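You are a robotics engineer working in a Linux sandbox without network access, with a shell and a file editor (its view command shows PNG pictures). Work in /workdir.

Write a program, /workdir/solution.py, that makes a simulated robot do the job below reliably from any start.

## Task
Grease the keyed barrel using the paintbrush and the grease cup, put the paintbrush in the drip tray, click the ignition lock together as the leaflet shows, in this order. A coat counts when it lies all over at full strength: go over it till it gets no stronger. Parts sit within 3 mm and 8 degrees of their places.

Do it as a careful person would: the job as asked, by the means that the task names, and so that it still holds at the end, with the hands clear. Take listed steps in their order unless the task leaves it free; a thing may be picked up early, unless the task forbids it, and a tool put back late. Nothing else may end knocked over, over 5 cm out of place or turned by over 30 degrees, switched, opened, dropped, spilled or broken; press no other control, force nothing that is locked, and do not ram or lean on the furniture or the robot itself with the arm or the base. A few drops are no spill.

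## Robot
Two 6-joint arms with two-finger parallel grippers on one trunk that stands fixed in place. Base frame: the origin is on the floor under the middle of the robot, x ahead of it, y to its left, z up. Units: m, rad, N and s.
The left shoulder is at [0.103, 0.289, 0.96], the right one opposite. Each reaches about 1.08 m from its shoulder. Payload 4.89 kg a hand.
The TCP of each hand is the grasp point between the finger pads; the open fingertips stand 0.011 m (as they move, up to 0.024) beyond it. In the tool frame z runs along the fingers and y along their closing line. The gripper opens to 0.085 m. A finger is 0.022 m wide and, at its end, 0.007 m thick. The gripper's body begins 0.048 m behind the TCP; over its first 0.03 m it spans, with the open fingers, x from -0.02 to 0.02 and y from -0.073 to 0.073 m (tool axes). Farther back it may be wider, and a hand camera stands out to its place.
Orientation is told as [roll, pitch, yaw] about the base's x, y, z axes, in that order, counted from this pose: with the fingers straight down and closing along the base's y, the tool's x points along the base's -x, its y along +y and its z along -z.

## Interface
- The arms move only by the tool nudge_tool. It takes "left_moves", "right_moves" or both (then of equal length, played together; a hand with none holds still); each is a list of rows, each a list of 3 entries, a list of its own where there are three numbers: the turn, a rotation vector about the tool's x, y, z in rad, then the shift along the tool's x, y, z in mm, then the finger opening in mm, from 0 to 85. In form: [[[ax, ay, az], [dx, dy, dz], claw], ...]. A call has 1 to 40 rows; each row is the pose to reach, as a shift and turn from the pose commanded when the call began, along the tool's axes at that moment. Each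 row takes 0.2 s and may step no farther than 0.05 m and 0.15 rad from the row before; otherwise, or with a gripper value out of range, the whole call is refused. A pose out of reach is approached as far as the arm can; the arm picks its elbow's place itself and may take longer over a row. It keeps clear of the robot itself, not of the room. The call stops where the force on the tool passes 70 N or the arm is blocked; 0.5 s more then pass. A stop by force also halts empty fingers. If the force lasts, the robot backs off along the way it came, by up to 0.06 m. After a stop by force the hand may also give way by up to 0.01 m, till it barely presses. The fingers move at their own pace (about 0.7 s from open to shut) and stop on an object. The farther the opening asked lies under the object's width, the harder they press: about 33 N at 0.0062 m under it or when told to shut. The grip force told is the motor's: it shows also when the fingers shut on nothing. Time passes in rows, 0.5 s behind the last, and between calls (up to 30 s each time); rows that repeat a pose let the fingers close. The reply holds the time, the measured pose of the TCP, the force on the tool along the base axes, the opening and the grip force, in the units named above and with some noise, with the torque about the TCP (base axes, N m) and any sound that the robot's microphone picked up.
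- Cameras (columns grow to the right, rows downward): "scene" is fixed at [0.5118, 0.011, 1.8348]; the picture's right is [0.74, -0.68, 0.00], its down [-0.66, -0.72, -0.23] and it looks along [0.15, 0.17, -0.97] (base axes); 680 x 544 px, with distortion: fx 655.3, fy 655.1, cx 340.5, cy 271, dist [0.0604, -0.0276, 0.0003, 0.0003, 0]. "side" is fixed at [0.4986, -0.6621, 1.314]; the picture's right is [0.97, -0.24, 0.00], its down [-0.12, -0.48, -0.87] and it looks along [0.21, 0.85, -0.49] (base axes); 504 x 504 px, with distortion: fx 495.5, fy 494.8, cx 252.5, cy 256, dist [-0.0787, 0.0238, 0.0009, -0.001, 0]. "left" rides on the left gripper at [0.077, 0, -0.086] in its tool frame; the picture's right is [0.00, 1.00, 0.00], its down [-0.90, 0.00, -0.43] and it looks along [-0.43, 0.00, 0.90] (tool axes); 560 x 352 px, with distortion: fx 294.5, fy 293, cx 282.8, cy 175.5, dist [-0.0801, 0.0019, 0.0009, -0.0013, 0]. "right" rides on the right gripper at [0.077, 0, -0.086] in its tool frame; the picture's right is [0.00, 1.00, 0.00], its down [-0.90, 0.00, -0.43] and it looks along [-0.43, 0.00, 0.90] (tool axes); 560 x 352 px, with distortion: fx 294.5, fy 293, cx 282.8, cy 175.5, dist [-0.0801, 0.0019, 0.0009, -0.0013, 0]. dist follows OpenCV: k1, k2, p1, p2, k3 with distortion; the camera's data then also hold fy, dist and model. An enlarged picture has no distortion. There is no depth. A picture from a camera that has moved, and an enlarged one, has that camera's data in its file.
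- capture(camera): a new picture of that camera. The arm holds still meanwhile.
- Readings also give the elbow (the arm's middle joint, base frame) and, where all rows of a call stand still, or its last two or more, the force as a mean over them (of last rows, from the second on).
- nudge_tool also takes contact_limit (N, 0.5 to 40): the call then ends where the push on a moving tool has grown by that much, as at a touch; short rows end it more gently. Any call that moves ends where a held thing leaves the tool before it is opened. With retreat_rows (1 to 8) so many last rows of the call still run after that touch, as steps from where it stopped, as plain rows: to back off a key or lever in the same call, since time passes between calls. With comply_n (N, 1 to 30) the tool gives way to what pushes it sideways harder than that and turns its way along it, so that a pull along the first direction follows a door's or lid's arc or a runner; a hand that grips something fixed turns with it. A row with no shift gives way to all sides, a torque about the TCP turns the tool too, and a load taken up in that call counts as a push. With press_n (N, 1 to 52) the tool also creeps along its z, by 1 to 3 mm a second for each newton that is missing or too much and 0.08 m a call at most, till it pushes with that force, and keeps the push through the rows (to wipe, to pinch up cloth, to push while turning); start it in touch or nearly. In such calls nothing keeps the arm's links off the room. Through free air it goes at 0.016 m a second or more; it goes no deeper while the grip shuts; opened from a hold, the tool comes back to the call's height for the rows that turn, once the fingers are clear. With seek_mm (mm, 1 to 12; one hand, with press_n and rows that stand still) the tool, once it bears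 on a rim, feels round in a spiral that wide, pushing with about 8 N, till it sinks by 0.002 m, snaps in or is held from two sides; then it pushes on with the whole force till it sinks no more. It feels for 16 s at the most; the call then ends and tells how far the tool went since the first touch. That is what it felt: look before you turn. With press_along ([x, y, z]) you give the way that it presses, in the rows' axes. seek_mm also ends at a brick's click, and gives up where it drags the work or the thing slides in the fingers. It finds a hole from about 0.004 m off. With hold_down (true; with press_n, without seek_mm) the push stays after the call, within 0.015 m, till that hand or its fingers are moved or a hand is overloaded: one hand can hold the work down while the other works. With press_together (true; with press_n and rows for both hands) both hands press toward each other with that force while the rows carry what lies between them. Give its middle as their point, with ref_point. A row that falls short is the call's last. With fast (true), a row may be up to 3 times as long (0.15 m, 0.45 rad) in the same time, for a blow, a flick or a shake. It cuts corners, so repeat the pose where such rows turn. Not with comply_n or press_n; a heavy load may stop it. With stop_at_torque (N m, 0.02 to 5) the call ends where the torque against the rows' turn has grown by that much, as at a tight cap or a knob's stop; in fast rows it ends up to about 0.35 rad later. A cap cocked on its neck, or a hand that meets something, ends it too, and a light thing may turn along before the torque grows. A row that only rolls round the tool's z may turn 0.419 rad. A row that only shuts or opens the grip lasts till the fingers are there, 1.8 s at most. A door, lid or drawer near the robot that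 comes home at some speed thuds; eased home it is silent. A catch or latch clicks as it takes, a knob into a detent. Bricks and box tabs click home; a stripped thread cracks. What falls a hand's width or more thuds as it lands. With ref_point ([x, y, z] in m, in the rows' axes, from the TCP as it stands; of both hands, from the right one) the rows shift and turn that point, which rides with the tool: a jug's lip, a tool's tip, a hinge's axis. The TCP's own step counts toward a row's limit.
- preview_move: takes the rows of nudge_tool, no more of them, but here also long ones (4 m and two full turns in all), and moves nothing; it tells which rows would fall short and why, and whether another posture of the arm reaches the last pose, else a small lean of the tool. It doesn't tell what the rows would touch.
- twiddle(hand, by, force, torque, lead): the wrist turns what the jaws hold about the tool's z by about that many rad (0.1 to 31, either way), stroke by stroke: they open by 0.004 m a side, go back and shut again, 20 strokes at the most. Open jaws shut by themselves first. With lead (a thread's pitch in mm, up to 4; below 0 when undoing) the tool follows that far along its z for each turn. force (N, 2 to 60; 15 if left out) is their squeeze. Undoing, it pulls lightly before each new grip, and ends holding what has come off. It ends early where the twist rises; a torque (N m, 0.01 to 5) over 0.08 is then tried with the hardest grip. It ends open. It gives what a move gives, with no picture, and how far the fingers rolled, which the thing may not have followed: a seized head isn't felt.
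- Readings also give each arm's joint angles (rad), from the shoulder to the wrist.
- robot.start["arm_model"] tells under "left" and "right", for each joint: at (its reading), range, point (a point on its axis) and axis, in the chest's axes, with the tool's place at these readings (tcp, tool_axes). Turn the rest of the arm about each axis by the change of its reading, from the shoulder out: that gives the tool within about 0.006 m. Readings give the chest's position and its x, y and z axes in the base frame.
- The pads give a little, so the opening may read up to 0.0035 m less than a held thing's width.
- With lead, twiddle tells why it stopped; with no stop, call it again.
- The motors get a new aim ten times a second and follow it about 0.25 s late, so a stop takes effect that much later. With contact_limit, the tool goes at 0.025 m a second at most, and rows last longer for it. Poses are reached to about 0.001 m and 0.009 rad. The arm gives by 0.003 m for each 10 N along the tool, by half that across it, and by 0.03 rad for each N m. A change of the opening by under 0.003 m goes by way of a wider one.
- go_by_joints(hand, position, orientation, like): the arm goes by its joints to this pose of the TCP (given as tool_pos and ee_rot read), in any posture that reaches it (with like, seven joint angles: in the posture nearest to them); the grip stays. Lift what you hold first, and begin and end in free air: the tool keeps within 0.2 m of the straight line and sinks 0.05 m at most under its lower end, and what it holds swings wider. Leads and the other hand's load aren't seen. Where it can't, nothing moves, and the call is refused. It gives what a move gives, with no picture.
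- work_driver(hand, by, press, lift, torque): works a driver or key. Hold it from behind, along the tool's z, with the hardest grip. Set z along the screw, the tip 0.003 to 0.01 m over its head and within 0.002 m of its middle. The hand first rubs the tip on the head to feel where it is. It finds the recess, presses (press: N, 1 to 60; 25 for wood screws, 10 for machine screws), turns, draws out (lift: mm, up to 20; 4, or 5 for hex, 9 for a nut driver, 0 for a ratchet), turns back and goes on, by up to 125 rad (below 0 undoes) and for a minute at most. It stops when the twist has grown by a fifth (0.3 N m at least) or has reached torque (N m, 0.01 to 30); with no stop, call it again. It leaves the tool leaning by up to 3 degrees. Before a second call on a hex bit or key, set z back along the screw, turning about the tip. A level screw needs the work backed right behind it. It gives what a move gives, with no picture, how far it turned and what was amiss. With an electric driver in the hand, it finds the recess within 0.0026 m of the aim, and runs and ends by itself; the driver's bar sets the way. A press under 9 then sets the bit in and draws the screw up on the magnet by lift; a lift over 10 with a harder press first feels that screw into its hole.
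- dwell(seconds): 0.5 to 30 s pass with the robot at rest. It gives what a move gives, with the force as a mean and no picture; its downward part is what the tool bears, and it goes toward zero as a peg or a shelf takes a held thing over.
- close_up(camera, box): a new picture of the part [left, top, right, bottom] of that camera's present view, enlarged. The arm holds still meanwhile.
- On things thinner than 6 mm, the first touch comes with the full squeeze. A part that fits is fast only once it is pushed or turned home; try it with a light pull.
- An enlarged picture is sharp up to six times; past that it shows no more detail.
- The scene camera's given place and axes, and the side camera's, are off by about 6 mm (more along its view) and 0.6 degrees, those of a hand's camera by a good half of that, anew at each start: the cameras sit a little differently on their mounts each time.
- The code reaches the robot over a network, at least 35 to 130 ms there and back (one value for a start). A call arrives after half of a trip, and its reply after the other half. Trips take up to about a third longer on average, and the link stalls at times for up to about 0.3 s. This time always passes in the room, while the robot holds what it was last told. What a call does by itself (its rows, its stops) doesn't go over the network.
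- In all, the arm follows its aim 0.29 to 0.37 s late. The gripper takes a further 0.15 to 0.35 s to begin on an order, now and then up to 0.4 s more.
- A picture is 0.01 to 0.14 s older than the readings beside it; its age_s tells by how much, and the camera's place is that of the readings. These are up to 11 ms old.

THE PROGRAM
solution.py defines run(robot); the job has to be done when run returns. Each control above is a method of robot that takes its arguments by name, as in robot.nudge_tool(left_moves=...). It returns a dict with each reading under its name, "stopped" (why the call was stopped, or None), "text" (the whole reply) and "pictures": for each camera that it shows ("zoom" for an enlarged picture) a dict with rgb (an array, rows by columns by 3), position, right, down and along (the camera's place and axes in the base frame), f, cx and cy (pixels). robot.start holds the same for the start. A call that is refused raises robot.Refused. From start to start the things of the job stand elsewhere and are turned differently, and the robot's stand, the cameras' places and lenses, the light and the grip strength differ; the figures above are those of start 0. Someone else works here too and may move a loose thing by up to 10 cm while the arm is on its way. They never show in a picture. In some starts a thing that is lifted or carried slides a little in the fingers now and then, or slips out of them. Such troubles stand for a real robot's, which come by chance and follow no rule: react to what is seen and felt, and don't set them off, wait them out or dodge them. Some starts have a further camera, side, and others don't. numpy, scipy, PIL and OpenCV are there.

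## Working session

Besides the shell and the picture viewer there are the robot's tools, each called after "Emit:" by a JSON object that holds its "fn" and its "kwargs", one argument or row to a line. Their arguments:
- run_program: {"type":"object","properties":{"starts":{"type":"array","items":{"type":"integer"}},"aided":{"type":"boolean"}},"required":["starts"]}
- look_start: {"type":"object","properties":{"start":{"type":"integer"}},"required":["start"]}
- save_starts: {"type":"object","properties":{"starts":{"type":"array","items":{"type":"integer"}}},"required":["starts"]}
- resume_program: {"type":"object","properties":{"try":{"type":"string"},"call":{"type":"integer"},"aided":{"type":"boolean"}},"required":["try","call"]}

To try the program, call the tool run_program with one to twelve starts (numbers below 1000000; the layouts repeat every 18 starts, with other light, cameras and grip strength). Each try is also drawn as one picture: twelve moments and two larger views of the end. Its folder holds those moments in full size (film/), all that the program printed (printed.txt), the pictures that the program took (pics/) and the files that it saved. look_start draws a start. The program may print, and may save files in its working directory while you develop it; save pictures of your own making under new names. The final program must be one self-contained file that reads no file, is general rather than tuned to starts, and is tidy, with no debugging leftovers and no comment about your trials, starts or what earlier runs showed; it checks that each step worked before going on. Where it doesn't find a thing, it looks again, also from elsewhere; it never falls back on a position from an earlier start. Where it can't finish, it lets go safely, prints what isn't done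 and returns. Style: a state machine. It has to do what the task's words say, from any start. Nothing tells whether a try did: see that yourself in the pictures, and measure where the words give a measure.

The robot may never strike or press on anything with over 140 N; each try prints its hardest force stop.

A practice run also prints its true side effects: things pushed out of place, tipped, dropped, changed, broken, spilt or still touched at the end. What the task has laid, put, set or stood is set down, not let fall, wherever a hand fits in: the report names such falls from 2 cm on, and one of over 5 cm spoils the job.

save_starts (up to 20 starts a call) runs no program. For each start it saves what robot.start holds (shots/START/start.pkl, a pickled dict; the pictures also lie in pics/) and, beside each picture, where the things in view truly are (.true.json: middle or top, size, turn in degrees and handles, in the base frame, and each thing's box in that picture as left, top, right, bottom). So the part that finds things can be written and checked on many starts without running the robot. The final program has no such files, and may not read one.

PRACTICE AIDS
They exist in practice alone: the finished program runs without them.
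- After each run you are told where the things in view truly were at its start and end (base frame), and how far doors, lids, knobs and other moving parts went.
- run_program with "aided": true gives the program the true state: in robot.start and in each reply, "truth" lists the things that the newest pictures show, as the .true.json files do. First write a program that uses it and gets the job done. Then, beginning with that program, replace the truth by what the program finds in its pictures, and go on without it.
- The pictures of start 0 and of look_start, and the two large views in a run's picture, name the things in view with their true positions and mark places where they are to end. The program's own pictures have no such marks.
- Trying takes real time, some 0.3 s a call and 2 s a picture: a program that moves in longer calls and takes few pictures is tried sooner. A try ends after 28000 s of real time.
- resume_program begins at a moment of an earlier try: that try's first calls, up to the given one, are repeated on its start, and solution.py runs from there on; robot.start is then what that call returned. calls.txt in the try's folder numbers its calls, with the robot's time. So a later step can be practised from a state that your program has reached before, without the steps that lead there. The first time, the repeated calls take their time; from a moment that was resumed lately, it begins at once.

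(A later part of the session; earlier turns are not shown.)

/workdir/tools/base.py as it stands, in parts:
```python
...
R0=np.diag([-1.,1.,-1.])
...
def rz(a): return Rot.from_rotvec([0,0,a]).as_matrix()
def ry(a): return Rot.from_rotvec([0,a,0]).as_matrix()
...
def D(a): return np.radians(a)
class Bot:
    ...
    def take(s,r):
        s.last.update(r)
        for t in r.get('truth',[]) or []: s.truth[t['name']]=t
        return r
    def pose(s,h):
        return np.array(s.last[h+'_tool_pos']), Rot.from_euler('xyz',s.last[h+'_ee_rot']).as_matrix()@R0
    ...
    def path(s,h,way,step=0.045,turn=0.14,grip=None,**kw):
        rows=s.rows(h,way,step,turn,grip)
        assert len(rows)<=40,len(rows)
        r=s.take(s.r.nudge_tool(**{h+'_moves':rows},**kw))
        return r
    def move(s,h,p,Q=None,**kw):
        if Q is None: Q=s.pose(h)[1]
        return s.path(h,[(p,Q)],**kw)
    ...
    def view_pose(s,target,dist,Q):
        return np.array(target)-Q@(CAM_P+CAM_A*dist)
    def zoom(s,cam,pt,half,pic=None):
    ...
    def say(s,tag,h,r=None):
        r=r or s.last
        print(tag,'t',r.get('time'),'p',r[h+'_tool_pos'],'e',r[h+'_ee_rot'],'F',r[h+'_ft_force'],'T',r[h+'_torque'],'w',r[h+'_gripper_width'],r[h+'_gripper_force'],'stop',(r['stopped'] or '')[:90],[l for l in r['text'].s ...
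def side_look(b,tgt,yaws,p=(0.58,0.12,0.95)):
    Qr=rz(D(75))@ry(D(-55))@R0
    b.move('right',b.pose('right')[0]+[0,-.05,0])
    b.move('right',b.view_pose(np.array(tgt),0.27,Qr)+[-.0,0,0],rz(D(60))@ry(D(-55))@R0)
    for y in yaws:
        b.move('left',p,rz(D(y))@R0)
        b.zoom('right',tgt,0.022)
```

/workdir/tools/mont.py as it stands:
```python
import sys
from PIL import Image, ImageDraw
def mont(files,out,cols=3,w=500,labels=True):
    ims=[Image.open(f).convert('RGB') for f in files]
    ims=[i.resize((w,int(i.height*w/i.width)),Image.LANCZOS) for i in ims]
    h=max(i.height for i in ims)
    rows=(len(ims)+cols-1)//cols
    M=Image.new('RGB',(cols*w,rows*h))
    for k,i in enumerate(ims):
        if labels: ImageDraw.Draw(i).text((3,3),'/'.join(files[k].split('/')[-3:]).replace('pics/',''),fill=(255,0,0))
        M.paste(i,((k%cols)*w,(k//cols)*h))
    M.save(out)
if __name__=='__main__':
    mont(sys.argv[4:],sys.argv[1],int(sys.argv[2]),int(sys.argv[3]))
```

Emit:
{"fn": "resume_program", "kwargs": {
  "try": "006_start0",
  "call": 92
}}

```text
start 0: the program ran to its end; ended at 171 s after 29 calls; force stops 0; side effects: ig barrel is still touched; ig brush is still touched; picture: runs/009_start0/film.png
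truly, at the start (base frame, m): paintbrush middle [0.641, 0.006, 0.765], turned 90.0 degrees; keyed barrel middle [0.819, 0.29, 0.778], turned 135.0 degrees; grease cup middle [0.761, -0.115, 0.766], turned 47.0 degrees; drip tray top [0.868, -0.007, 0.744], turned -90.0 degrees; switch base middle [0.582, -0.072, 0.752], turned -4.0 degrees; contact rotor middle [0.643, 0.351, 0.749], turned -116.0 degrees; detent ring middle [0.758, 0.38, 0.744], turned 26.0 degrees; ignition housing middle [0.762, 0.227, 0.769], turned 152.0 degrees; face cap middle [0.685, 0.088, 0.745], turned 173.0 degrees
truly, at the end (base frame, m): paintbrush middle [0.544, -0.026, 0.956], turned 60.0 degrees; keyed barrel middle [0.58, 0.121, 0.915], turned -111.0 degrees; grease cup middle [0.76, -0.082, 0.766], turned 37.0 degrees; drip tray top [0.868, -0.007, 0.744], turned -90.0 degrees; switch base middle [0.582, -0.072, 0.752], turned -4.0 degrees; contact rotor middle [0.643, 0.351, 0.749], turned -116.0 degrees; detent ring middle [0.758, 0.38, 0.744], turned 26.0 degrees; ignition housing middle [0.762, 0.227, 0.769], turned 152.0 degrees; face cap middle [0.685, 0.088, 0.745], turned 173.0 degrees; drip tray middle [0.868, -0.007, 0.747], turned -90.0 degrees; black lever middle [0.866, 0.401, 0.759], turned -90.0 degrees
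over t 117.8 p [0.7621, -0.1865, 0.89] e [-0.002, 0.344, 1.573] F [-0.3, 0.5, -1.0] T [0.01, 0.01, -0.02] w 0.0069 32.0 stop  []
press t 121.7 p [0.7631, -0.187, 0.8796] e [-0.002, 0.34, 1.571] F [-0.3, -0.7, 1.6] T [0.08, 0.05, 0.01] w 0.0069 31.3 stop  []
stir t 127.5 p [0.7624, -0.1866, 0.8758] e [0.0, 0.351, 1.572] F [-0.7, 0.2, 0.4] T [0.1, 0.04, 0.03] w 0.0066 32.2 stop  []
press t 137.8 p [0.5789, -0.0099, 0.9213] e [0.007, -0.518, 1.564] F [-1.7, -3.7, -1.3] T [-0.17, 0.01, 0.06] w 0.0066 32.0 stop  []
press t 137.8 p [0.5795, 0.1211, 0.95] e [0.0, -0.002, -0.007] F [0.9, 3.7, 1.2] T [0.07, -0.02, 0.0] w 0.0064 31.6 stop  []
stroke t 145.0 p [0.5782, -0.0098, 0.9192] e [0.0, -0.513, 1.566] F [0.5, -4.2, -3.0] T [-0.31, 0.02, -0.11] w 0.0066 31.4 stop  []
press t 151.1 p [0.5656, -0.0009, 0.925] e [-0.002, -0.526, 1.579] F [-1.9, 0.5, -0.6] T [0.0, 0.0, 0.17] w 0.0066 32.0 stop  []
press t 151.1 p [0.5795, 0.1197, 0.9496] e [-0.004, -0.003, -0.007] F [1.9, -0.4, 0.1] T [0.04, -0.05, 0.0] w 0.0064 32.0 stop  []
stroke t 159.1 p [0.5704, -0.0014, 0.9246] e [-0.002, -0.517, 1.569] F [-1.9, -1.7, -2.4] T [-0.28, 0.01, 0.14] w 0.0066 31.4 stop  []
```

```bash
cd /workdir; python3 tools/mont.py tmp/m.png 4 450 $(ls runs/009_start0/pics/*.png | tail -8)
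```

```text
(no output)
```

View /workdir/tmp/m.png

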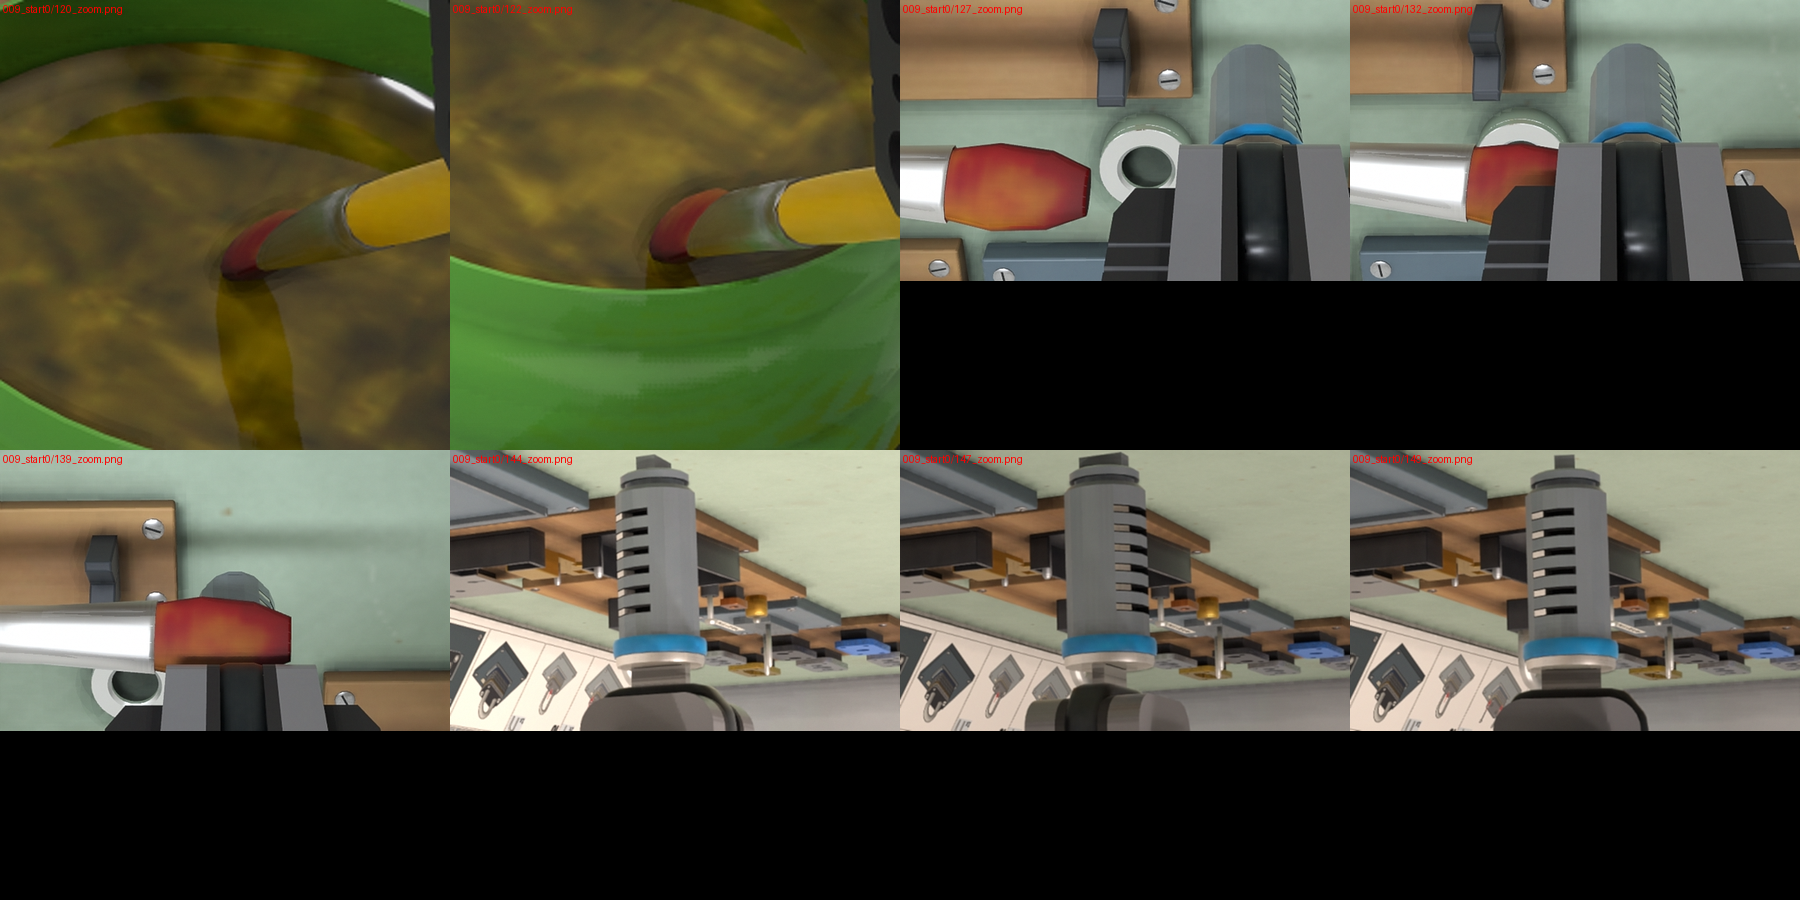

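```bash
cd /workdir
grep -m1 "stopped in row" runs/004_start0/printed.txt | sed 's/.*stop stopped/stopped/' | cut -c1-500
cat > tools/e4.py <<'EOF'
def run(robot):
    b=Bot(robot); h='right'
    Q=rz(D(90))@ry(D(-30))@R0
    tip=np.array([-0.1050324627652271, -0.0006530933982338966, 0.0756260222045584])
    for d in ([0,0,0],[0,0,0],[.3,0,0],[.3,0,0],[-.3,0,0],[-.3,0,0],[0,1,0],[0,-1,0],[0,0,-3],[0,0,3],[0,10,0],[0,-10,0],[0,0,-40],[0,0,40],[0,0,0]):
        r=b.take(robot.nudge_tool(left_moves=[[[0,0,0],d,0]])); print(d,r['left_tool_pos'],r['left_ee_rot'],r['time'])
    fw=(Q.T@[0,1,0]).tolist()
    for z in (0.9175,0.915):
        t=np.array([0.58,0.109,z])
        b.move(h,t-Q@tip,Q);b.move(h,t-Q@tip,Q)
        b.move('left',[0.58,0.12,0.95],rz(D(-80))@R0)
        r=b.take(robot.nudge_tool(right_moves=[[[0,0,0],[0,0,0],0]]*20,press_n=1,press_along=fw,hold_down=True)); b.say('press',h); b.say('press','left')
        p,Qm=b.pose(h); print(p+Qm@tip)
        b.move('left',[0.58,0.12,0.95],rz(D(80))@R0); b.say('turned',h)
        b.zoom('left',[0.58,0.115,z],.02)
        b.move('left',[0.58,0.12,0.95],rz(D(-80))@R0); b.say('turned',h)
        b.move('left',[0.58,0.12,0.95],rz(D(0))@R0); b.say('turned',h)
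        p,Qm=b.pose(h)
        b.path(h,[(p+[.003,0,0],Q),(p-[.003,0,0],Q),(p+[.003,0,0],Q),(p,Q)],step=.002,press_n=1,press_along=fw); b.say('stroke',h)
        b.move(h,t-Q@tip,Q)
    side_look(b,[0.58,0.12,0.908],[0,-90])
    b.move('left',[0.58,0.3,0.95],R0)
    Qd=rz(D(90))@ry(D(20))@R0
    c=np.array([0.62,0.16,0.745])
    b.path(h,[(c+[0,0,.1]-Qd@tip,Qd),(c-Qd@tip,Qd)])
    dn=(Qd.T@[0,0,-1]).tolist()
    r=b.take(robot.nudge_tool(right_moves=[[[0,0,0],[0,0,0],0]]*20,press_n=1,press_along=dn)); b.say('press',h)
    p,Qm=b.pose(h)
    b.path(h,[(p+[0,-.03,0],Qd)],step=.003,press_n=1,press_along=dn); b.say('stroke',h)
    b.move(h,p+[0,-.03,0.05],Qd)
    b.zoom('left',c,.05)
EOF
cat tools/base.py tools/e4.py > solution.py
```

```text
stopped in row 12 (left hand): the force on the tool changed by as much as was asked; the commanded pose now lies on the row's line, as far along as the tool got ["left joints allow a turn about the tool's z of: [3.142, -2.793]", "stopped in row 12 (left hand): the force on the tool changed by as much as was asked; the commanded pose now lies on the row's line, as far along as the tool got"]
```

Emit:
{"fn": "resume_program", "kwargs": {
  "try": "006_start0",
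  "call": 92
}}

```text
start 0: the program ran to its end; ended at 205 s after 47 calls; force stops 0; side effects: ig barrel is still touched; ig brush is still touched; picture: runs/010_start0/film.png
truly, at the start (base frame, m): paintbrush middle [0.641, 0.006, 0.765], turned 90.0 degrees; keyed barrel middle [0.819, 0.29, 0.778], turned 135.0 degrees; grease cup middle [0.761, -0.115, 0.766], turned 47.0 degrees; drip tray top [0.868, -0.007, 0.744], turned -90.0 degrees; switch base middle [0.582, -0.072, 0.752], turned -4.0 degrees; contact rotor middle [0.643, 0.351, 0.749], turned -116.0 degrees; detent ring middle [0.758, 0.38, 0.744], turned 26.0 degrees; ignition housing middle [0.762, 0.227, 0.769], turned 152.0 degrees; face cap middle [0.685, 0.088, 0.745], turned 173.0 degrees
truly, at the end (base frame, m): paintbrush middle [0.618, 0.046, 0.888], turned 90.0 degrees; keyed barrel middle [0.583, 0.301, 0.914], turned 90.0 degrees; grease cup middle [0.761, -0.113, 0.766], turned 47.0 degrees; drip tray top [0.868, -0.007, 0.744], turned -90.0 degrees; switch base middle [0.582, -0.072, 0.752], turned -4.0 degrees; contact rotor middle [0.643, 0.351, 0.749], turned -116.0 degrees; detent ring middle [0.758, 0.38, 0.744], turned 26.0 degrees; ignition housing middle [0.762, 0.227, 0.769], turned 152.0 degrees; face cap middle [0.685, 0.088, 0.745], turned 173.0 degrees; drip tray middle [0.868, -0.007, 0.747], turned -90.0 degrees; black lever middle [0.866, 0.401, 0.759], turned -90.0 degrees; white lever middle [0.866, 0.477, 0.759], turned -90.0 degrees; red lever middle [0.928, 0.401, 0.759], turned -90.0 degrees; green lever middle [0.928, 0.477, 0.759], turned -90.0 degrees; ignition lock leaflet middle [1.051, 0.088, 0.873], turned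 -92.0 degrees
0.002, -0.002, 0.001] 119.5
[0, 1, 0] [0.5804, 0.1216, 0.9499] [0.002, -0.002, 0.001] 120.5
[0, -1, 0] [0.5798, 0.1207, 0.9496] [0.002, -0.002, 0.001] 121.5
[0, 0, -3] [0.5797, 0.1206, 0.9527] [0.002, -0.002, 0.001] 122.5
[0, 0, 3] [0.5796, 0.1208, 0.9496] [0.002, -0.002, 0.001] 123.5
[0, 10, 0] [0.5799, 0.1314, 0.9496] [0.002, -0.002, 0.001] 124.5
[0, -10, 0] [0.5793, 0.1211, 0.9496] [0.004, -0.002, 0.002] 125.5
[0, 0, -40] [0.5791, 0.121, 0.99] [0.002, -0.002, 0.002] 126.5
[0, 0, 40] [0.5791, 0.1202, 0.9511] [0.002, -0.002, 0.002] 127.5
[0, 0, 0] [0.5789, 0.1203, 0.9506] [0.002, -0.002, 0.002] 128.5
press t 138.1 p [0.5787, -0.0191, 0.93] e [0.0, -0.524, 1.578] F [-1.6, -1.2, -0.9] T [-0.11, 0.01, 0.21] w 0.0069 31.9 stop  []
press t 138.1 p [0.5813, 0.1204, 0.9496] e [0.0, 0.0, -1.396] F [2.2, 1.7, 0.4] T [0.05, -0.03, 0.03] w 0.0064 31.4 stop  []
[0.5784254  0.10968035 0.91707384]
turned t 142.9 p [0.5794, -0.0173, 0.9297] e [0.0, -0.523, 1.569] F [0.6, -1.4, -0.4] T [-0.08, -0.01, -0.05] w 0.0069 32.2 stop  []
turned t 147.8 p [0.578, -0.0154, 0.9299] e [0.0, -0.523, 1.583] F [-3.5, -2.4, 0.2] T [-0.05, 0.02, 0.4] w 0.0069 32.1 stop  []
turned t 150.6 p [0.5795, -0.0149, 0.9303] e [0.0, -0.525, 1.571] F [-0.4, -0.9, 0.0] T [-0.02, 0.04, -0.05] w 0.0066 31.7 stop  []
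stroke t 153.8 p [0.5795, -0.0113, 0.9301] e [0.0, -0.525, 1.567] F [0.0, -1.9, -1.0] T [-0.04, -0.02, -0.13] w 0.0066 31.8 stop  []
press t 164.6 p [0.5791, -0.0167, 0.9275] e [0.001, -0.522, 1.567] F [0.9, -0.3, -1.1] T [-0.1, 0.01, -0.04] w 0.0066 32.1 stop  []
press t 164.6 p [0.5799, 0.1195, 0.9493] e [0.002, 0.004, -1.396] F [0.1, 0.7, 0.2] T [0.05, -0.01, 0.0] w 0.0064 31.7 stop  []
[0.58016625 0.11205007 0.91431578]
turned t 169.4 p [0.5792, -0.015, 0.9278] e [0.0, -0.524, 1.567] F [-0.6, -0.4, 0.3] T [-0.01, -0.02, -0.01] w 0.0066 30.9 stop  []
turned t 174.4 p [0.5787, -0.0148, 0.9278] e [0.0, -0.52, 1.578] F [-3.8, -1.8, 0.7] T [0.05, 0.03, 0.36] w 0.0066 32.1 stop  []
turned t 177.2 p [0.5795, -0.015, 0.9277] e [0.0, -0.518, 1.565] F [0.5, -0.6, -0.3] T [-0.02, -0.03, -0.07] w 0.0066 31.6 stop  []
stroke t 180.4 p [0.5793, -0.0141, 0.9279] e [0.0, -0.522, 1.572] F [0.0, -0.3, -0.3] T [0.03, 0.01, -0.03] w 0.0066 31.9 stop  []
press t 200.7 p [0.6186, 0.0861, 0.8448] e [-0.002, 0.349, 1.572] F [0.3, -1.2, 2.0] T [0.1, 0.01, 0.01] w 0.0066 32.0 stop  []
stroke t 203.5 p [0.6183, 0.0556, 0.8438] e [0.004, 0.353, 1.574] F [0.4, 0.2, 0.0] T [0.04, 0.02, 0.01] w 0.0066 30.9 stop  []
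```

```bash
cd /workdir; head -16 runs/010_start0/printed.txt; python3 tools/mont.py tmp/m.png 3 500 $(ls runs/010_start0/pics/*.png | tail -5)
```

```text
[0, 0, 0] [0.5804, 0.1206, 0.9489] [0.002, -0.002, 0.001] 114.5
[0, 0, 0] [0.5804, 0.1206, 0.9489] [0.002, -0.002, 0.001] 115.5
[0.3, 0, 0] [0.5804, 0.1206, 0.9489] [0.002, -0.002, 0.001] 116.5
[0.3, 0, 0] [0.5804, 0.1206, 0.9489] [0.002, -0.002, 0.001] 117.5
[-0.3, 0, 0] [0.5804, 0.1206, 0.9489] [0.002, -0.002, 0.001] 118.5
[-0.3, 0, 0] [0.5804, 0.1207, 0.9502] [0.002, -0.002, 0.001] 119.5
[0, 1, 0] [0.5804, 0.1216, 0.9499] [0.002, -0.002, 0.001] 120.5
[0, -1, 0] [0.5798, 0.1207, 0.9496] [0.002, -0.002, 0.001] 121.5
[0, 0, -3] [0.5797, 0.1206, 0.9527] [0.002, -0.002, 0.001] 122.5
[0, 0, 3] [0.5796, 0.1208, 0.9496] [0.002, -0.002, 0.001] 123.5
[0, 10, 0] [0.5799, 0.1314, 0.9496] [0.002, -0.002, 0.001] 124.5
[0, -10, 0] [0.5793, 0.1211, 0.9496] [0.004, -0.002, 0.002] 125.5
[0, 0, -40] [0.5791, 0.121, 0.99] [0.002, -0.002, 0.002] 126.5
[0, 0, 40] [0.5791, 0.1202, 0.9511] [0.002, -0.002, 0.002] 127.5
[0, 0, 0] [0.5789, 0.1203, 0.9506] [0.002, -0.002, 0.002] 128.5
press t 138.1 p [0.5787, -0.0191, 0.93] e [0.0, -0.524, 1.578] F [-1.6, -1.2, -0.9] T [-0.11, 0.01, 0.21] w 0.0069 31.9 stop  []
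```

View /workdir/tmp/m.png

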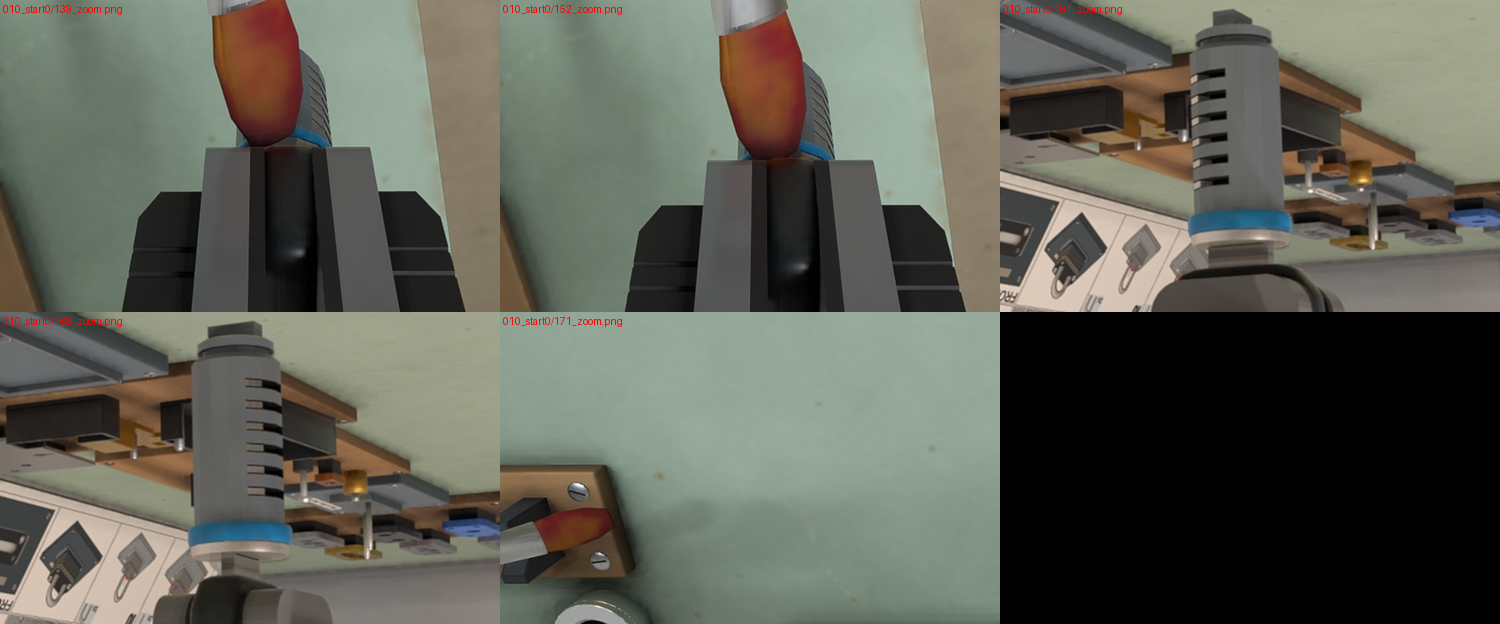

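```bash
cd /workdir; python3 - <<'EOF'
from PIL import Image
import glob, numpy as np, cv2
fs=sorted(glob.glob('runs/010_start0/pics/*zoom.png'))[-3:-1]+sorted(glob.glob('runs/009_start0/pics/*zoom.png'))[-3:]+sorted(glob.glob('runs/007_start0/pics/*zoom.png'))[-3:]
M=Image.new('RGB',(4*420,2*260))
for k,f in enumerate(fs):
    im=np.array(Image.open(f).convert('RGB')).astype(int)
    m=(im[...,2]-im[...,0]>70)&(im[...,1]-im[...,0]>40); m[:,:190]=0; m[:,360:]=0
    ys,xs=np.nonzero(m); cx,cy=int(xs.mean()),int(ys.mean())
    print(f,im[m].mean(0).round(1),[tuple(im[cy-3:cy+1,cx+d-2:cx+d+2].mean((0,1)).astype(int).tolist()) for d in (-40,-20,0,20,40)], im[cy-25:cy-20,cx-10:cx+10].mean((0,1)).round())
    M.paste(Image.open(f).crop((cx-70,cy-50,cx+70,cy+36)).resize((420,258),Image.LANCZOS),(420*(k%4),260*(k//4)))
M.save('tmp/m.png')
EOF
```

```text
runs/010_start0/pics/161_zoom.png [ 38.5  95.2 125.2] [(38, 87, 111), (33, 89, 116), (35, 100, 133), (31, 96, 128), (33, 101, 139)] [90. 89. 86.]
runs/010_start0/pics/163_zoom.png [ 37.4  97.  129.2] [(35, 86, 110), (36, 95, 125), (33, 92, 127), (32, 98, 133), (32, 101, 137)] [88. 87. 84.]
runs/009_start0/pics/144_zoom.png [ 54.1 123.2 159.9] [(52, 115, 148), (45, 112, 147), (47, 130, 173), (43, 126, 167), (41, 120, 162)] [115. 113. 111.]
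runs/009_start0/pics/147_zoom.png [ 39.2  98.8 129.3] [(38, 89, 116), (34, 94, 123), (34, 99, 129), (30, 97, 128), (34, 102, 137)] [92. 91. 88.]
runs/009_start0/pics/149_zoom.png [ 43.9 108.4 141.4] [(39, 94, 122), (38, 98, 128), (37, 106, 141), (36, 119, 160), (34, 110, 147)] [95. 95. 92.]
runs/007_start0/pics/127_zoom.png [ 44.9 108.5 140.8] [(44, 99, 126), (39, 101, 130), (40, 104, 138), (37, 111, 150), (36, 113, 152)] [91. 91. 87.]
runs/007_start0/pics/130_zoom.png [ 50.8 120.7 156.6] [(49, 110, 140), (46, 116, 151), (45, 117, 159), (39, 126, 169), (42, 128, 168)] [102. 102.  98.]
runs/007_start0/pics/132_zoom.png [ 46.  109.1 142.5] [(45, 97, 129), (40, 101, 131), (38, 106, 141), (38, 109, 147), (36, 110, 146)] [98. 97. 93.]
```

View /workdir/tmp/m.png

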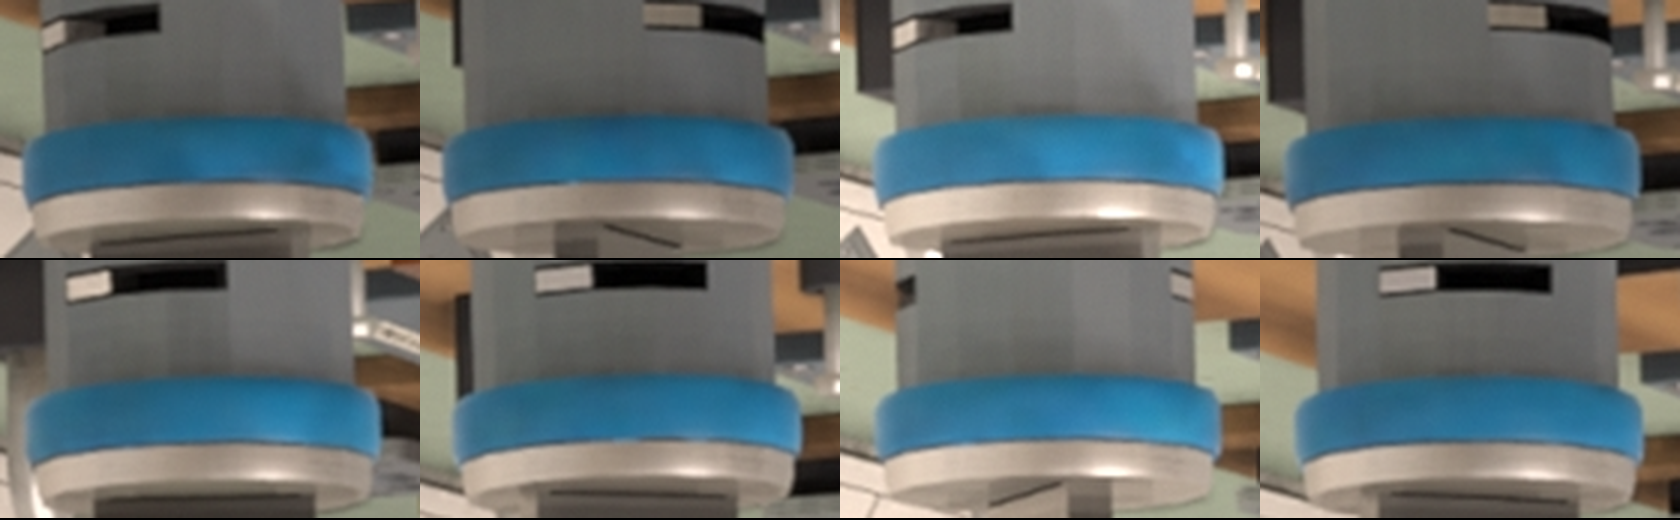

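```bash
cd /workdir
python3 - <<'EOF'
import json,numpy as np
def ray(f,u,v):
    c=json.load(open(f)); d=np.array(c['along'])+np.array(c['right'])*(u-c['cx'])/c['f']+np.array(c['down'])*(v-c['cy'])/c['f']
    return np.array(c['position']),d/np.linalg.norm(d)
def tri(R):
    A=sum(np.eye(3)-np.outer(d,d) for p,d in R); b=sum((np.eye(3)-np.outer(d,d))@p for p,d in R); return np.linalg.solve(A,b)
k=560/628
print(tri([ray('runs/003_start0/pics/047_zoom.json',387*k,(1032-784)*k),ray('runs/003_start0/pics/050_zoom.json',(1005-628)*k,(1026-784)*k),ray('runs/003_start0/pics/052_zoom.json',(1665-1256)*k,(974-784)*k)]))
k=560/660
print(tri([ray('runs/003_start0/pics/010_zoom.json',354*k,(604-412)*k),ray('runs/003_start0/pics/012_zoom.json',(1016-660)*k,(714-412)*k),ray('runs/003_start0/pics/015_zoom.json',(1674-1320)*k,(705-412)*k)]))
EOF
cat > tools/e4.py <<'EOF'
def run(robot):
    b=Bot(robot); h='right'
    Q=rz(D(90))@ry(D(-30))@R0
    tip=np.array([-0.1050324627652271, -0.0006530933982338966, 0.0756260222045584])
    fw=(Q.T@[0,1,0]).tolist()
    for z in (0.911,0.905,0.896,0.892,0.888):
        t=np.array([0.58,0.111,z])
        b.move(h,t-Q@tip,Q)
        r=b.take(robot.nudge_tool(right_moves=[[[0,0,0],[0,0,0],0]]*20,press_n=1,press_along=fw,hold_down=True)); b.say('press',h)
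        for y in (60,-60,0): b.move('left',[0.58,0.12,0.95],rz(D(y))@R0)
        b.say('turned',h)
        b.move(h,b.pose(h)[0]-[0,.004,0],Q)
    t=np.array([0.58,0.123,0.881])
    b.path(h,[(t-[0,.015,0]-Q@tip,Q),(t-Q@tip,Q)])
    up=(Q.T@[0,0,1]).tolist()
    r=b.take(robot.nudge_tool(right_moves=[[[0,0,0],[0,0,0],0]]*20,press_n=1,press_along=up)); b.say('press',h)
    p,Qm=b.pose(h)
    b.path(h,[(p+[.003,0,0],Q),(p-[.003,0,0],Q),(p+[.003,0,0],Q),(p,Q)],step=.002,press_n=1,press_along=up); b.say('stroke',h)
    b.move(h,p-[0,.01,.005],Q)
    side_look(b,[0.58,0.12,0.905],[0,-90])
EOF
cat tools/base.py tools/e4.py > solution.py
```

```text
[ 0.74715365 -0.00109522  0.75941289]
[0.76245356 0.2304863  0.78905453]
```

Emit:
{"fn": "resume_program", "kwargs": {
  "try": "006_start0",
  "call": 92
}}

```text
start 0: the program ran to its end; ended at 210 s after 40 calls; force stops 0; side effects: ig barrel is still touched; ig brush is still touched; picture: runs/011_start0/film.png
truly, at the start (base frame, m): paintbrush middle [0.641, 0.006, 0.765], turned 90.0 degrees; keyed barrel middle [0.819, 0.29, 0.778], turned 135.0 degrees; grease cup middle [0.761, -0.115, 0.766], turned 47.0 degrees; drip tray top [0.868, -0.007, 0.744], turned -90.0 degrees; switch base middle [0.582, -0.072, 0.752], turned -4.0 degrees; contact rotor middle [0.643, 0.351, 0.749], turned -116.0 degrees; detent ring middle [0.758, 0.38, 0.744], turned 26.0 degrees; ignition housing middle [0.762, 0.227, 0.769], turned 152.0 degrees; face cap middle [0.685, 0.088, 0.745], turned 173.0 degrees
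truly, at the end (base frame, m): paintbrush middle [0.543, -0.024, 0.95], turned 60.0 degrees; keyed barrel middle [0.581, 0.119, 0.915], turned 0.0 degrees; grease cup middle [0.761, -0.113, 0.766], turned 47.0 degrees; drip tray top [0.868, -0.007, 0.744], turned -90.0 degrees; switch base middle [0.582, -0.072, 0.752], turned -4.0 degrees; contact rotor middle [0.643, 0.351, 0.749], turned -116.0 degrees; detent ring middle [0.758, 0.38, 0.744], turned 26.0 degrees; ignition housing middle [0.762, 0.227, 0.769], turned 152.0 degrees; face cap middle [0.685, 0.088, 0.745], turned 173.0 degrees; drip tray middle [0.868, -0.007, 0.747], turned -90.0 degrees; black lever middle [0.866, 0.401, 0.759], turned -90.0 degrees
press t 119.3 p [0.5784, -0.0145, 0.9237] e [0.0, -0.527, 1.571] F [-0.4, -0.3, -0.9] T [0.01, -0.01, 0.02] w 0.0069 31.8 stop  []
turned t 127.9 p [0.5782, -0.0143, 0.9241] e [0.0, -0.525, 1.571] F [-0.1, 0.6, 0.3] T [0.01, -0.03, -0.02] w 0.0069 31.5 stop  []
press t 134.7 p [0.5794, -0.0151, 0.9191] e [0.0, -0.525, 1.571] F [0.1, -0.5, 0.2] T [0.01, 0.01, 0.02] w 0.0069 31.5 stop  []
turned t 143.3 p [0.5792, -0.0162, 0.919] e [0.0, -0.525, 1.569] F [0.2, -0.9, 0.1] T [-0.05, -0.03, -0.02] w 0.0064 31.8 stop  []
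press t 150.0 p [0.5791, -0.0155, 0.909] e [0.005, -0.518, 1.567] F [0.2, -1.2, 0.2] T [0.02, -0.02, 0.0] w 0.0064 32.0 stop  []
turned t 158.7 p [0.5795, -0.0138, 0.9091] e [0.005, -0.518, 1.567] F [0.2, -0.5, -0.1] T [0.0, 0.01, 0.03] w 0.0064 32.3 stop  []
press t 165.5 p [0.5788, -0.0134, 0.9045] e [-0.002, -0.525, 1.569] F [0.1, -1.1, -0.6] T [-0.02, -0.04, -0.03] w 0.0064 31.7 stop  []
turned t 174.1 p [0.5793, -0.0147, 0.9047] e [-0.002, -0.526, 1.569] F [0.5, -0.2, -0.5] T [0.02, 0.01, 0.02] w 0.0064 31.5 stop  []
press t 181.1 p [0.5796, -0.014, 0.9003] e [0.005, -0.518, 1.576] F [-1.3, -1.4, -0.2] T [-0.02, 0.01, 0.05] w 0.0064 31.8 stop  []
turned t 189.7 p [0.5793, -0.015, 0.9002] e [0.005, -0.518, 1.572] F [0.5, -0.4, -0.6] T [-0.01, 0.0, -0.02] w 0.0064 31.7 stop  []
press t 196.7 p [0.5804, -0.0086, 0.896] e [-0.002, -0.517, 1.567] F [-0.9, -10.8, -0.9] T [-0.08, 0.04, 0.01] w 0.0064 32.1 stop  []
stroke t 199.9 p [0.5805, -0.0086, 0.896] e [0.003, -0.522, 1.567] F [-0.5, -11.1, -2.9] T [-0.22, 0.0, -0.02] w 0.0064 32.0 stop  []
```

```bash
cd /workdir; python3 tools/mont.py tmp/m.png 2 560 $(ls runs/011_start0/pics/*.png | tail -2)
```

```text
(no output)
```

View /workdir/tmp/m.png

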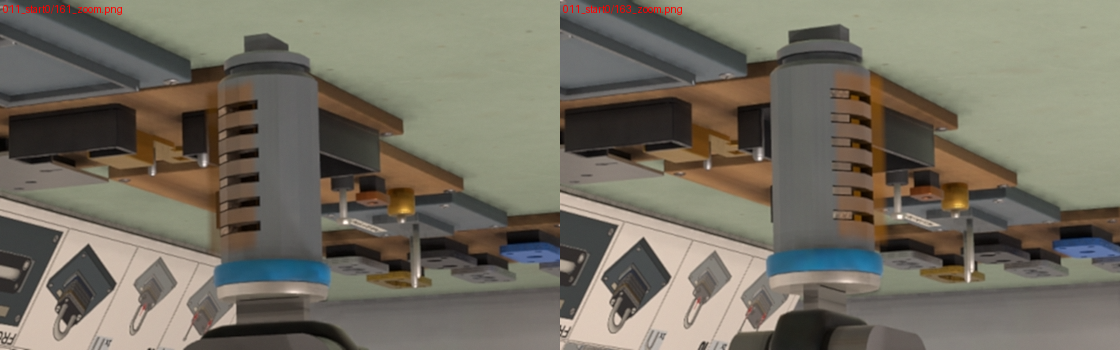

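```bash
cd /workdir
tail -1 runs/011_start0/calls.txt
cat > tools/e4.py <<'EOF'
def run(robot):
    b=Bot(robot); h='right'
    for y in (-35,-125,55,145):
        if y==55: b.move('left',[0.58,0.12,0.95],R0)
        b.move('left',[0.58,0.12,0.95],rz(D(y))@R0)
        b.zoom('right',[0.58,0.12,0.902],0.018)
EOF
cat tools/base.py tools/e4.py > solution.py
```

```text
132 210.2 s close_up
```

Emit:
{"fn": "resume_program", "kwargs": {
  "try": "011_start0",
  "call": 132
}}

```text
start 0: the program ran to its end; ended at 223 s after 9 calls; force stops 0; side effects: ig barrel is still touched; ig brush is still touched; picture: runs/012_start0/film.png
truly, at the start (base frame, m): paintbrush middle [0.641, 0.006, 0.765], turned 90.0 degrees; keyed barrel middle [0.819, 0.29, 0.778], turned 135.0 degrees; grease cup middle [0.761, -0.115, 0.766], turned 47.0 degrees; drip tray top [0.868, -0.007, 0.744], turned -90.0 degrees; switch base middle [0.582, -0.072, 0.752], turned -4.0 degrees; contact rotor middle [0.643, 0.351, 0.749], turned -116.0 degrees; detent ring middle [0.758, 0.38, 0.744], turned 26.0 degrees; ignition housing middle [0.762, 0.227, 0.769], turned 152.0 degrees; face cap middle [0.685, 0.088, 0.745], turned 173.0 degrees
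truly, at the end (base frame, m): paintbrush middle [0.542, -0.024, 0.95], turned 60.0 degrees; keyed barrel middle [0.579, 0.121, 0.914], turned -125.0 degrees; grease cup middle [0.761, -0.113, 0.766], turned 47.0 degrees; drip tray top [0.868, -0.007, 0.744], turned -90.0 degrees; switch base middle [0.582, -0.072, 0.752], turned -4.0 degrees; contact rotor middle [0.643, 0.351, 0.749], turned -116.0 degrees; detent ring middle [0.758, 0.38, 0.744], turned 26.0 degrees; ignition housing middle [0.762, 0.227, 0.769], turned 152.0 degrees; face cap middle [0.685, 0.088, 0.745], turned 173.0 degrees; drip tray middle [0.868, -0.007, 0.747], turned -90.0 degrees; black lever middle [0.866, 0.401, 0.759], turned -90.0 degrees
```

```bash
cd /workdir; python3 - <<'EOF'
from PIL import Image
import glob
fs=sorted(glob.glob('runs/012_start0/pics/*zoom.png'))[-4:]
M=Image.new('RGB',(4*400,700))
for k,f in enumerate(fs):
    M.paste(Image.open(f).crop((180,0,380,350)).resize((400,700),Image.LANCZOS),(400*k,0))
M.save('tmp/m.png')
EOF
```

```text
(no output)
```

View /workdir/tmp/m.png

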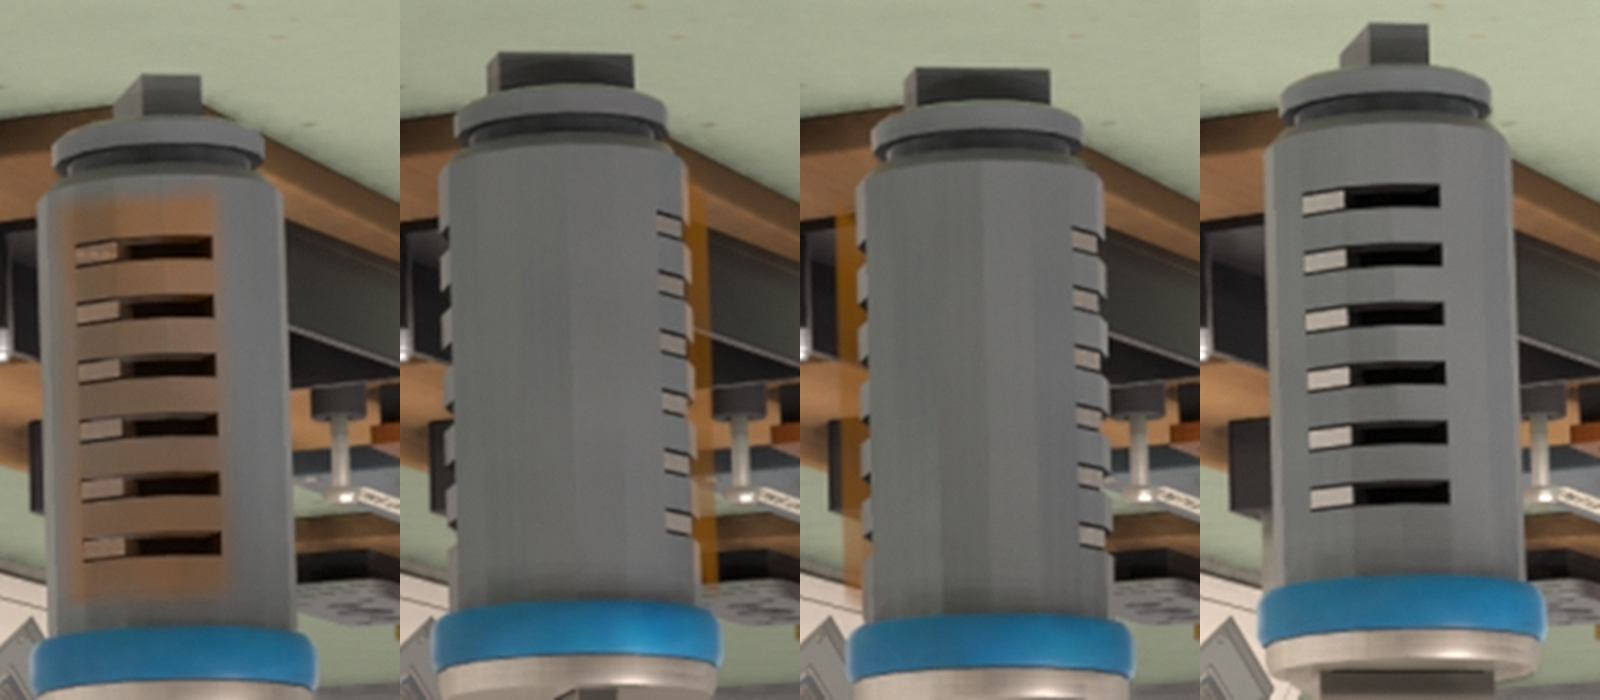

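```bash
cd /workdir; cat >> tools/base.py <<'EOF'
def peek(b,yaw,p=(0.58,0.12,0.95)):
    Qr=rz(D(75))@ry(D(-55))@R0
    tgt=np.array(p)+[0,0,-.048]
    b.path('right',[(b.pose('right')[0]+[0,-.01,0],b.pose('right')[1]),(b.view_pose(tgt+[0,0,.006],0.27,Qr),rz(D(60))@ry(D(-55))@R0)])
    b.move('left',p,rz(D(yaw))@R0)
    b.zoom('right',tgt,0.018)
def strip(files,out):
    pass
EOF
cat > tools/strip.py <<'EOF'
from PIL import Image
import glob,sys
fs=sorted(glob.glob(sys.argv[1]+'/pics/*zoom.png'))[-int(sys.argv[2]):]
M=Image.new('RGB',(len(fs)*180,350))
for k,f in enumerate(fs):
    M.paste(Image.open(f).crop((190,0,370,350)),(180*k,0))
M.save('tmp/m.png')
EOF
cat > tools/e4.py <<'EOF'
def run(robot):
    b=Bot(robot); h='right'
    Q=rz(D(90))@ry(D(-30))@R0
    tip=np.array([-0.1050324627652271, -0.0006530933982338966, 0.0756260222045584])
    fw=(Q.T@[0,1,0]).tolist()
    P=[0.58,0.12,0.95]
    def go(z,y=0.111):
        t=np.array([0.58,y,z])
        b.path(h,[(t-[0,.015,0]-Q@tip,Q),(t-Q@tip,Q)])
    def press():
        b.take(robot.nudge_tool(right_moves=[[[0,0,0],[0,0,0],0]]*20,press_n=1,press_along=fw,hold_down=True)); b.say('press',h)
    def turn(*ys):
        for y in ys: b.move('left',P,rz(D(y))@R0)
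    # near miss
    go(.902,.1125); turn(50,-50,50,-50); b.say('near',h); peek(b,-35)
    # one pass
    turn(-60); go(.902); press(); turn(60); peek(b,-35)
    turn(-60); go(.902); press(); turn(60,-60); peek(b,-35)
    turn(-60); go(.902); press(); turn(60,-60,60,-60); peek(b,-35)
    turn(-60); go(.902); press(); turn(60,-60,60,-60); peek(b,-35)
    # other side, along the axis
    turn(60,178); go(.91); press()
    for k in range(2):
        p,Qm=b.pose(h)
        b.path(h,[(p+[0,0,-.016],Q),(p,Q)],step=.002,press_n=1,press_along=fw); b.say('stroke',h)
    peek(b,145)
    turn(130); go(.902); press(); turn(178,130,178,130); peek(b,145)
EOF
cat tools/base.py tools/e4.py > solution.py
```

```text
(no output)
```

Emit:
{"fn": "resume_program", "kwargs": {
  "try": "006_start0",
  "call": 92
}}

```text
start 0: the program ran to its end; ended at 266 s after 62 calls; force stops 0; side effects: ig barrel is still touched; ig brush is still touched; picture: runs/013_start0/film.png
truly, at the start (base frame, m): paintbrush middle [0.641, 0.006, 0.765], turned 90.0 degrees; keyed barrel middle [0.819, 0.29, 0.778], turned 135.0 degrees; grease cup middle [0.761, -0.115, 0.766], turned 47.0 degrees; drip tray top [0.868, -0.007, 0.744], turned -90.0 degrees; switch base middle [0.582, -0.072, 0.752], turned -4.0 degrees; contact rotor middle [0.643, 0.351, 0.749], turned -116.0 degrees; detent ring middle [0.758, 0.38, 0.744], turned 26.0 degrees; ignition housing middle [0.762, 0.227, 0.769], turned 152.0 degrees; face cap middle [0.685, 0.088, 0.745], turned 173.0 degrees
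truly, at the end (base frame, m): paintbrush middle [0.544, -0.024, 0.954], turned 60.0 degrees; keyed barrel middle [0.58, 0.12, 0.91], turned -125.0 degrees; grease cup middle [0.761, -0.113, 0.766], turned 47.0 degrees; drip tray top [0.868, -0.007, 0.744], turned -90.0 degrees; switch base middle [0.582, -0.072, 0.752], turned -4.0 degrees; contact rotor middle [0.643, 0.351, 0.749], turned -116.0 degrees; detent ring middle [0.758, 0.38, 0.744], turned 26.0 degrees; ignition housing middle [0.762, 0.227, 0.769], turned 152.0 degrees; face cap middle [0.685, 0.088, 0.745], turned 173.0 degrees; drip tray middle [0.868, -0.007, 0.747], turned -90.0 degrees; black lever middle [0.866, 0.401, 0.759], turned -90.0 degrees
near t 127.1 p [0.5789, -0.0152, 0.9153] e [0.0, -0.526, 1.577] F [-1.8, -1.2, -0.5] T [0.0, 0.03, 0.14] w 0.0069 32.2 stop  []
press t 138.8 p [0.58, -0.0159, 0.9151] e [-0.005, -0.527, 1.576] F [0.1, -2.5, -0.2] T [-0.03, 0.01, 0.0] w 0.0069 32.3 stop  []
press t 156.5 p [0.579, -0.0178, 0.9145] e [0.005, -0.526, 1.565] F [-0.5, -0.9, -0.5] T [-0.03, 0.02, 0.03] w 0.0065 31.5 stop  []
press t 176.3 p [0.5795, -0.0187, 0.9141] e [-0.002, -0.519, 1.564] F [0.6, -1.3, -0.1] T [0.03, 0.0, -0.03] w 0.0065 32.2 stop  []
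press t 203.8 p [0.5798, -0.0184, 0.9176] e [-0.004, -0.529, 1.569] F [-0.7, -1.3, -1.4] T [0.01, -0.02, -0.02] w 0.0065 31.6 stop  []
press t 236.3 p [0.5801, -0.0216, 0.9236] e [0.0, -0.526, 1.567] F [-0.5, 0.5, -0.5] T [0.01, -0.02, 0.01] w 0.0065 31.8 stop  []
stroke t 240.7 p [0.5798, -0.0168, 0.9228] e [-0.006, -0.511, 1.569] F [0.3, -1.6, -2.6] T [-0.31, 0.02, -0.04] w 0.0065 31.4 stop  []
stroke t 245.1 p [0.5797, -0.0136, 0.9224] e [0.007, -0.523, 1.571] F [-0.1, -2.7, -2.1] T [-0.27, -0.04, 0.0] w 0.0065 32.7 stop  []
press t 256.4 p [0.5795, -0.0144, 0.9143] e [-0.003, -0.52, 1.564] F [0.2, -2.0, -0.1] T [-0.03, 0.0, 0.04] w 0.0065 31.7 stop  []
```

```bash
cd /workdir; python3 tools/strip.py runs/013_start0 7
```

```text
(no output)
```

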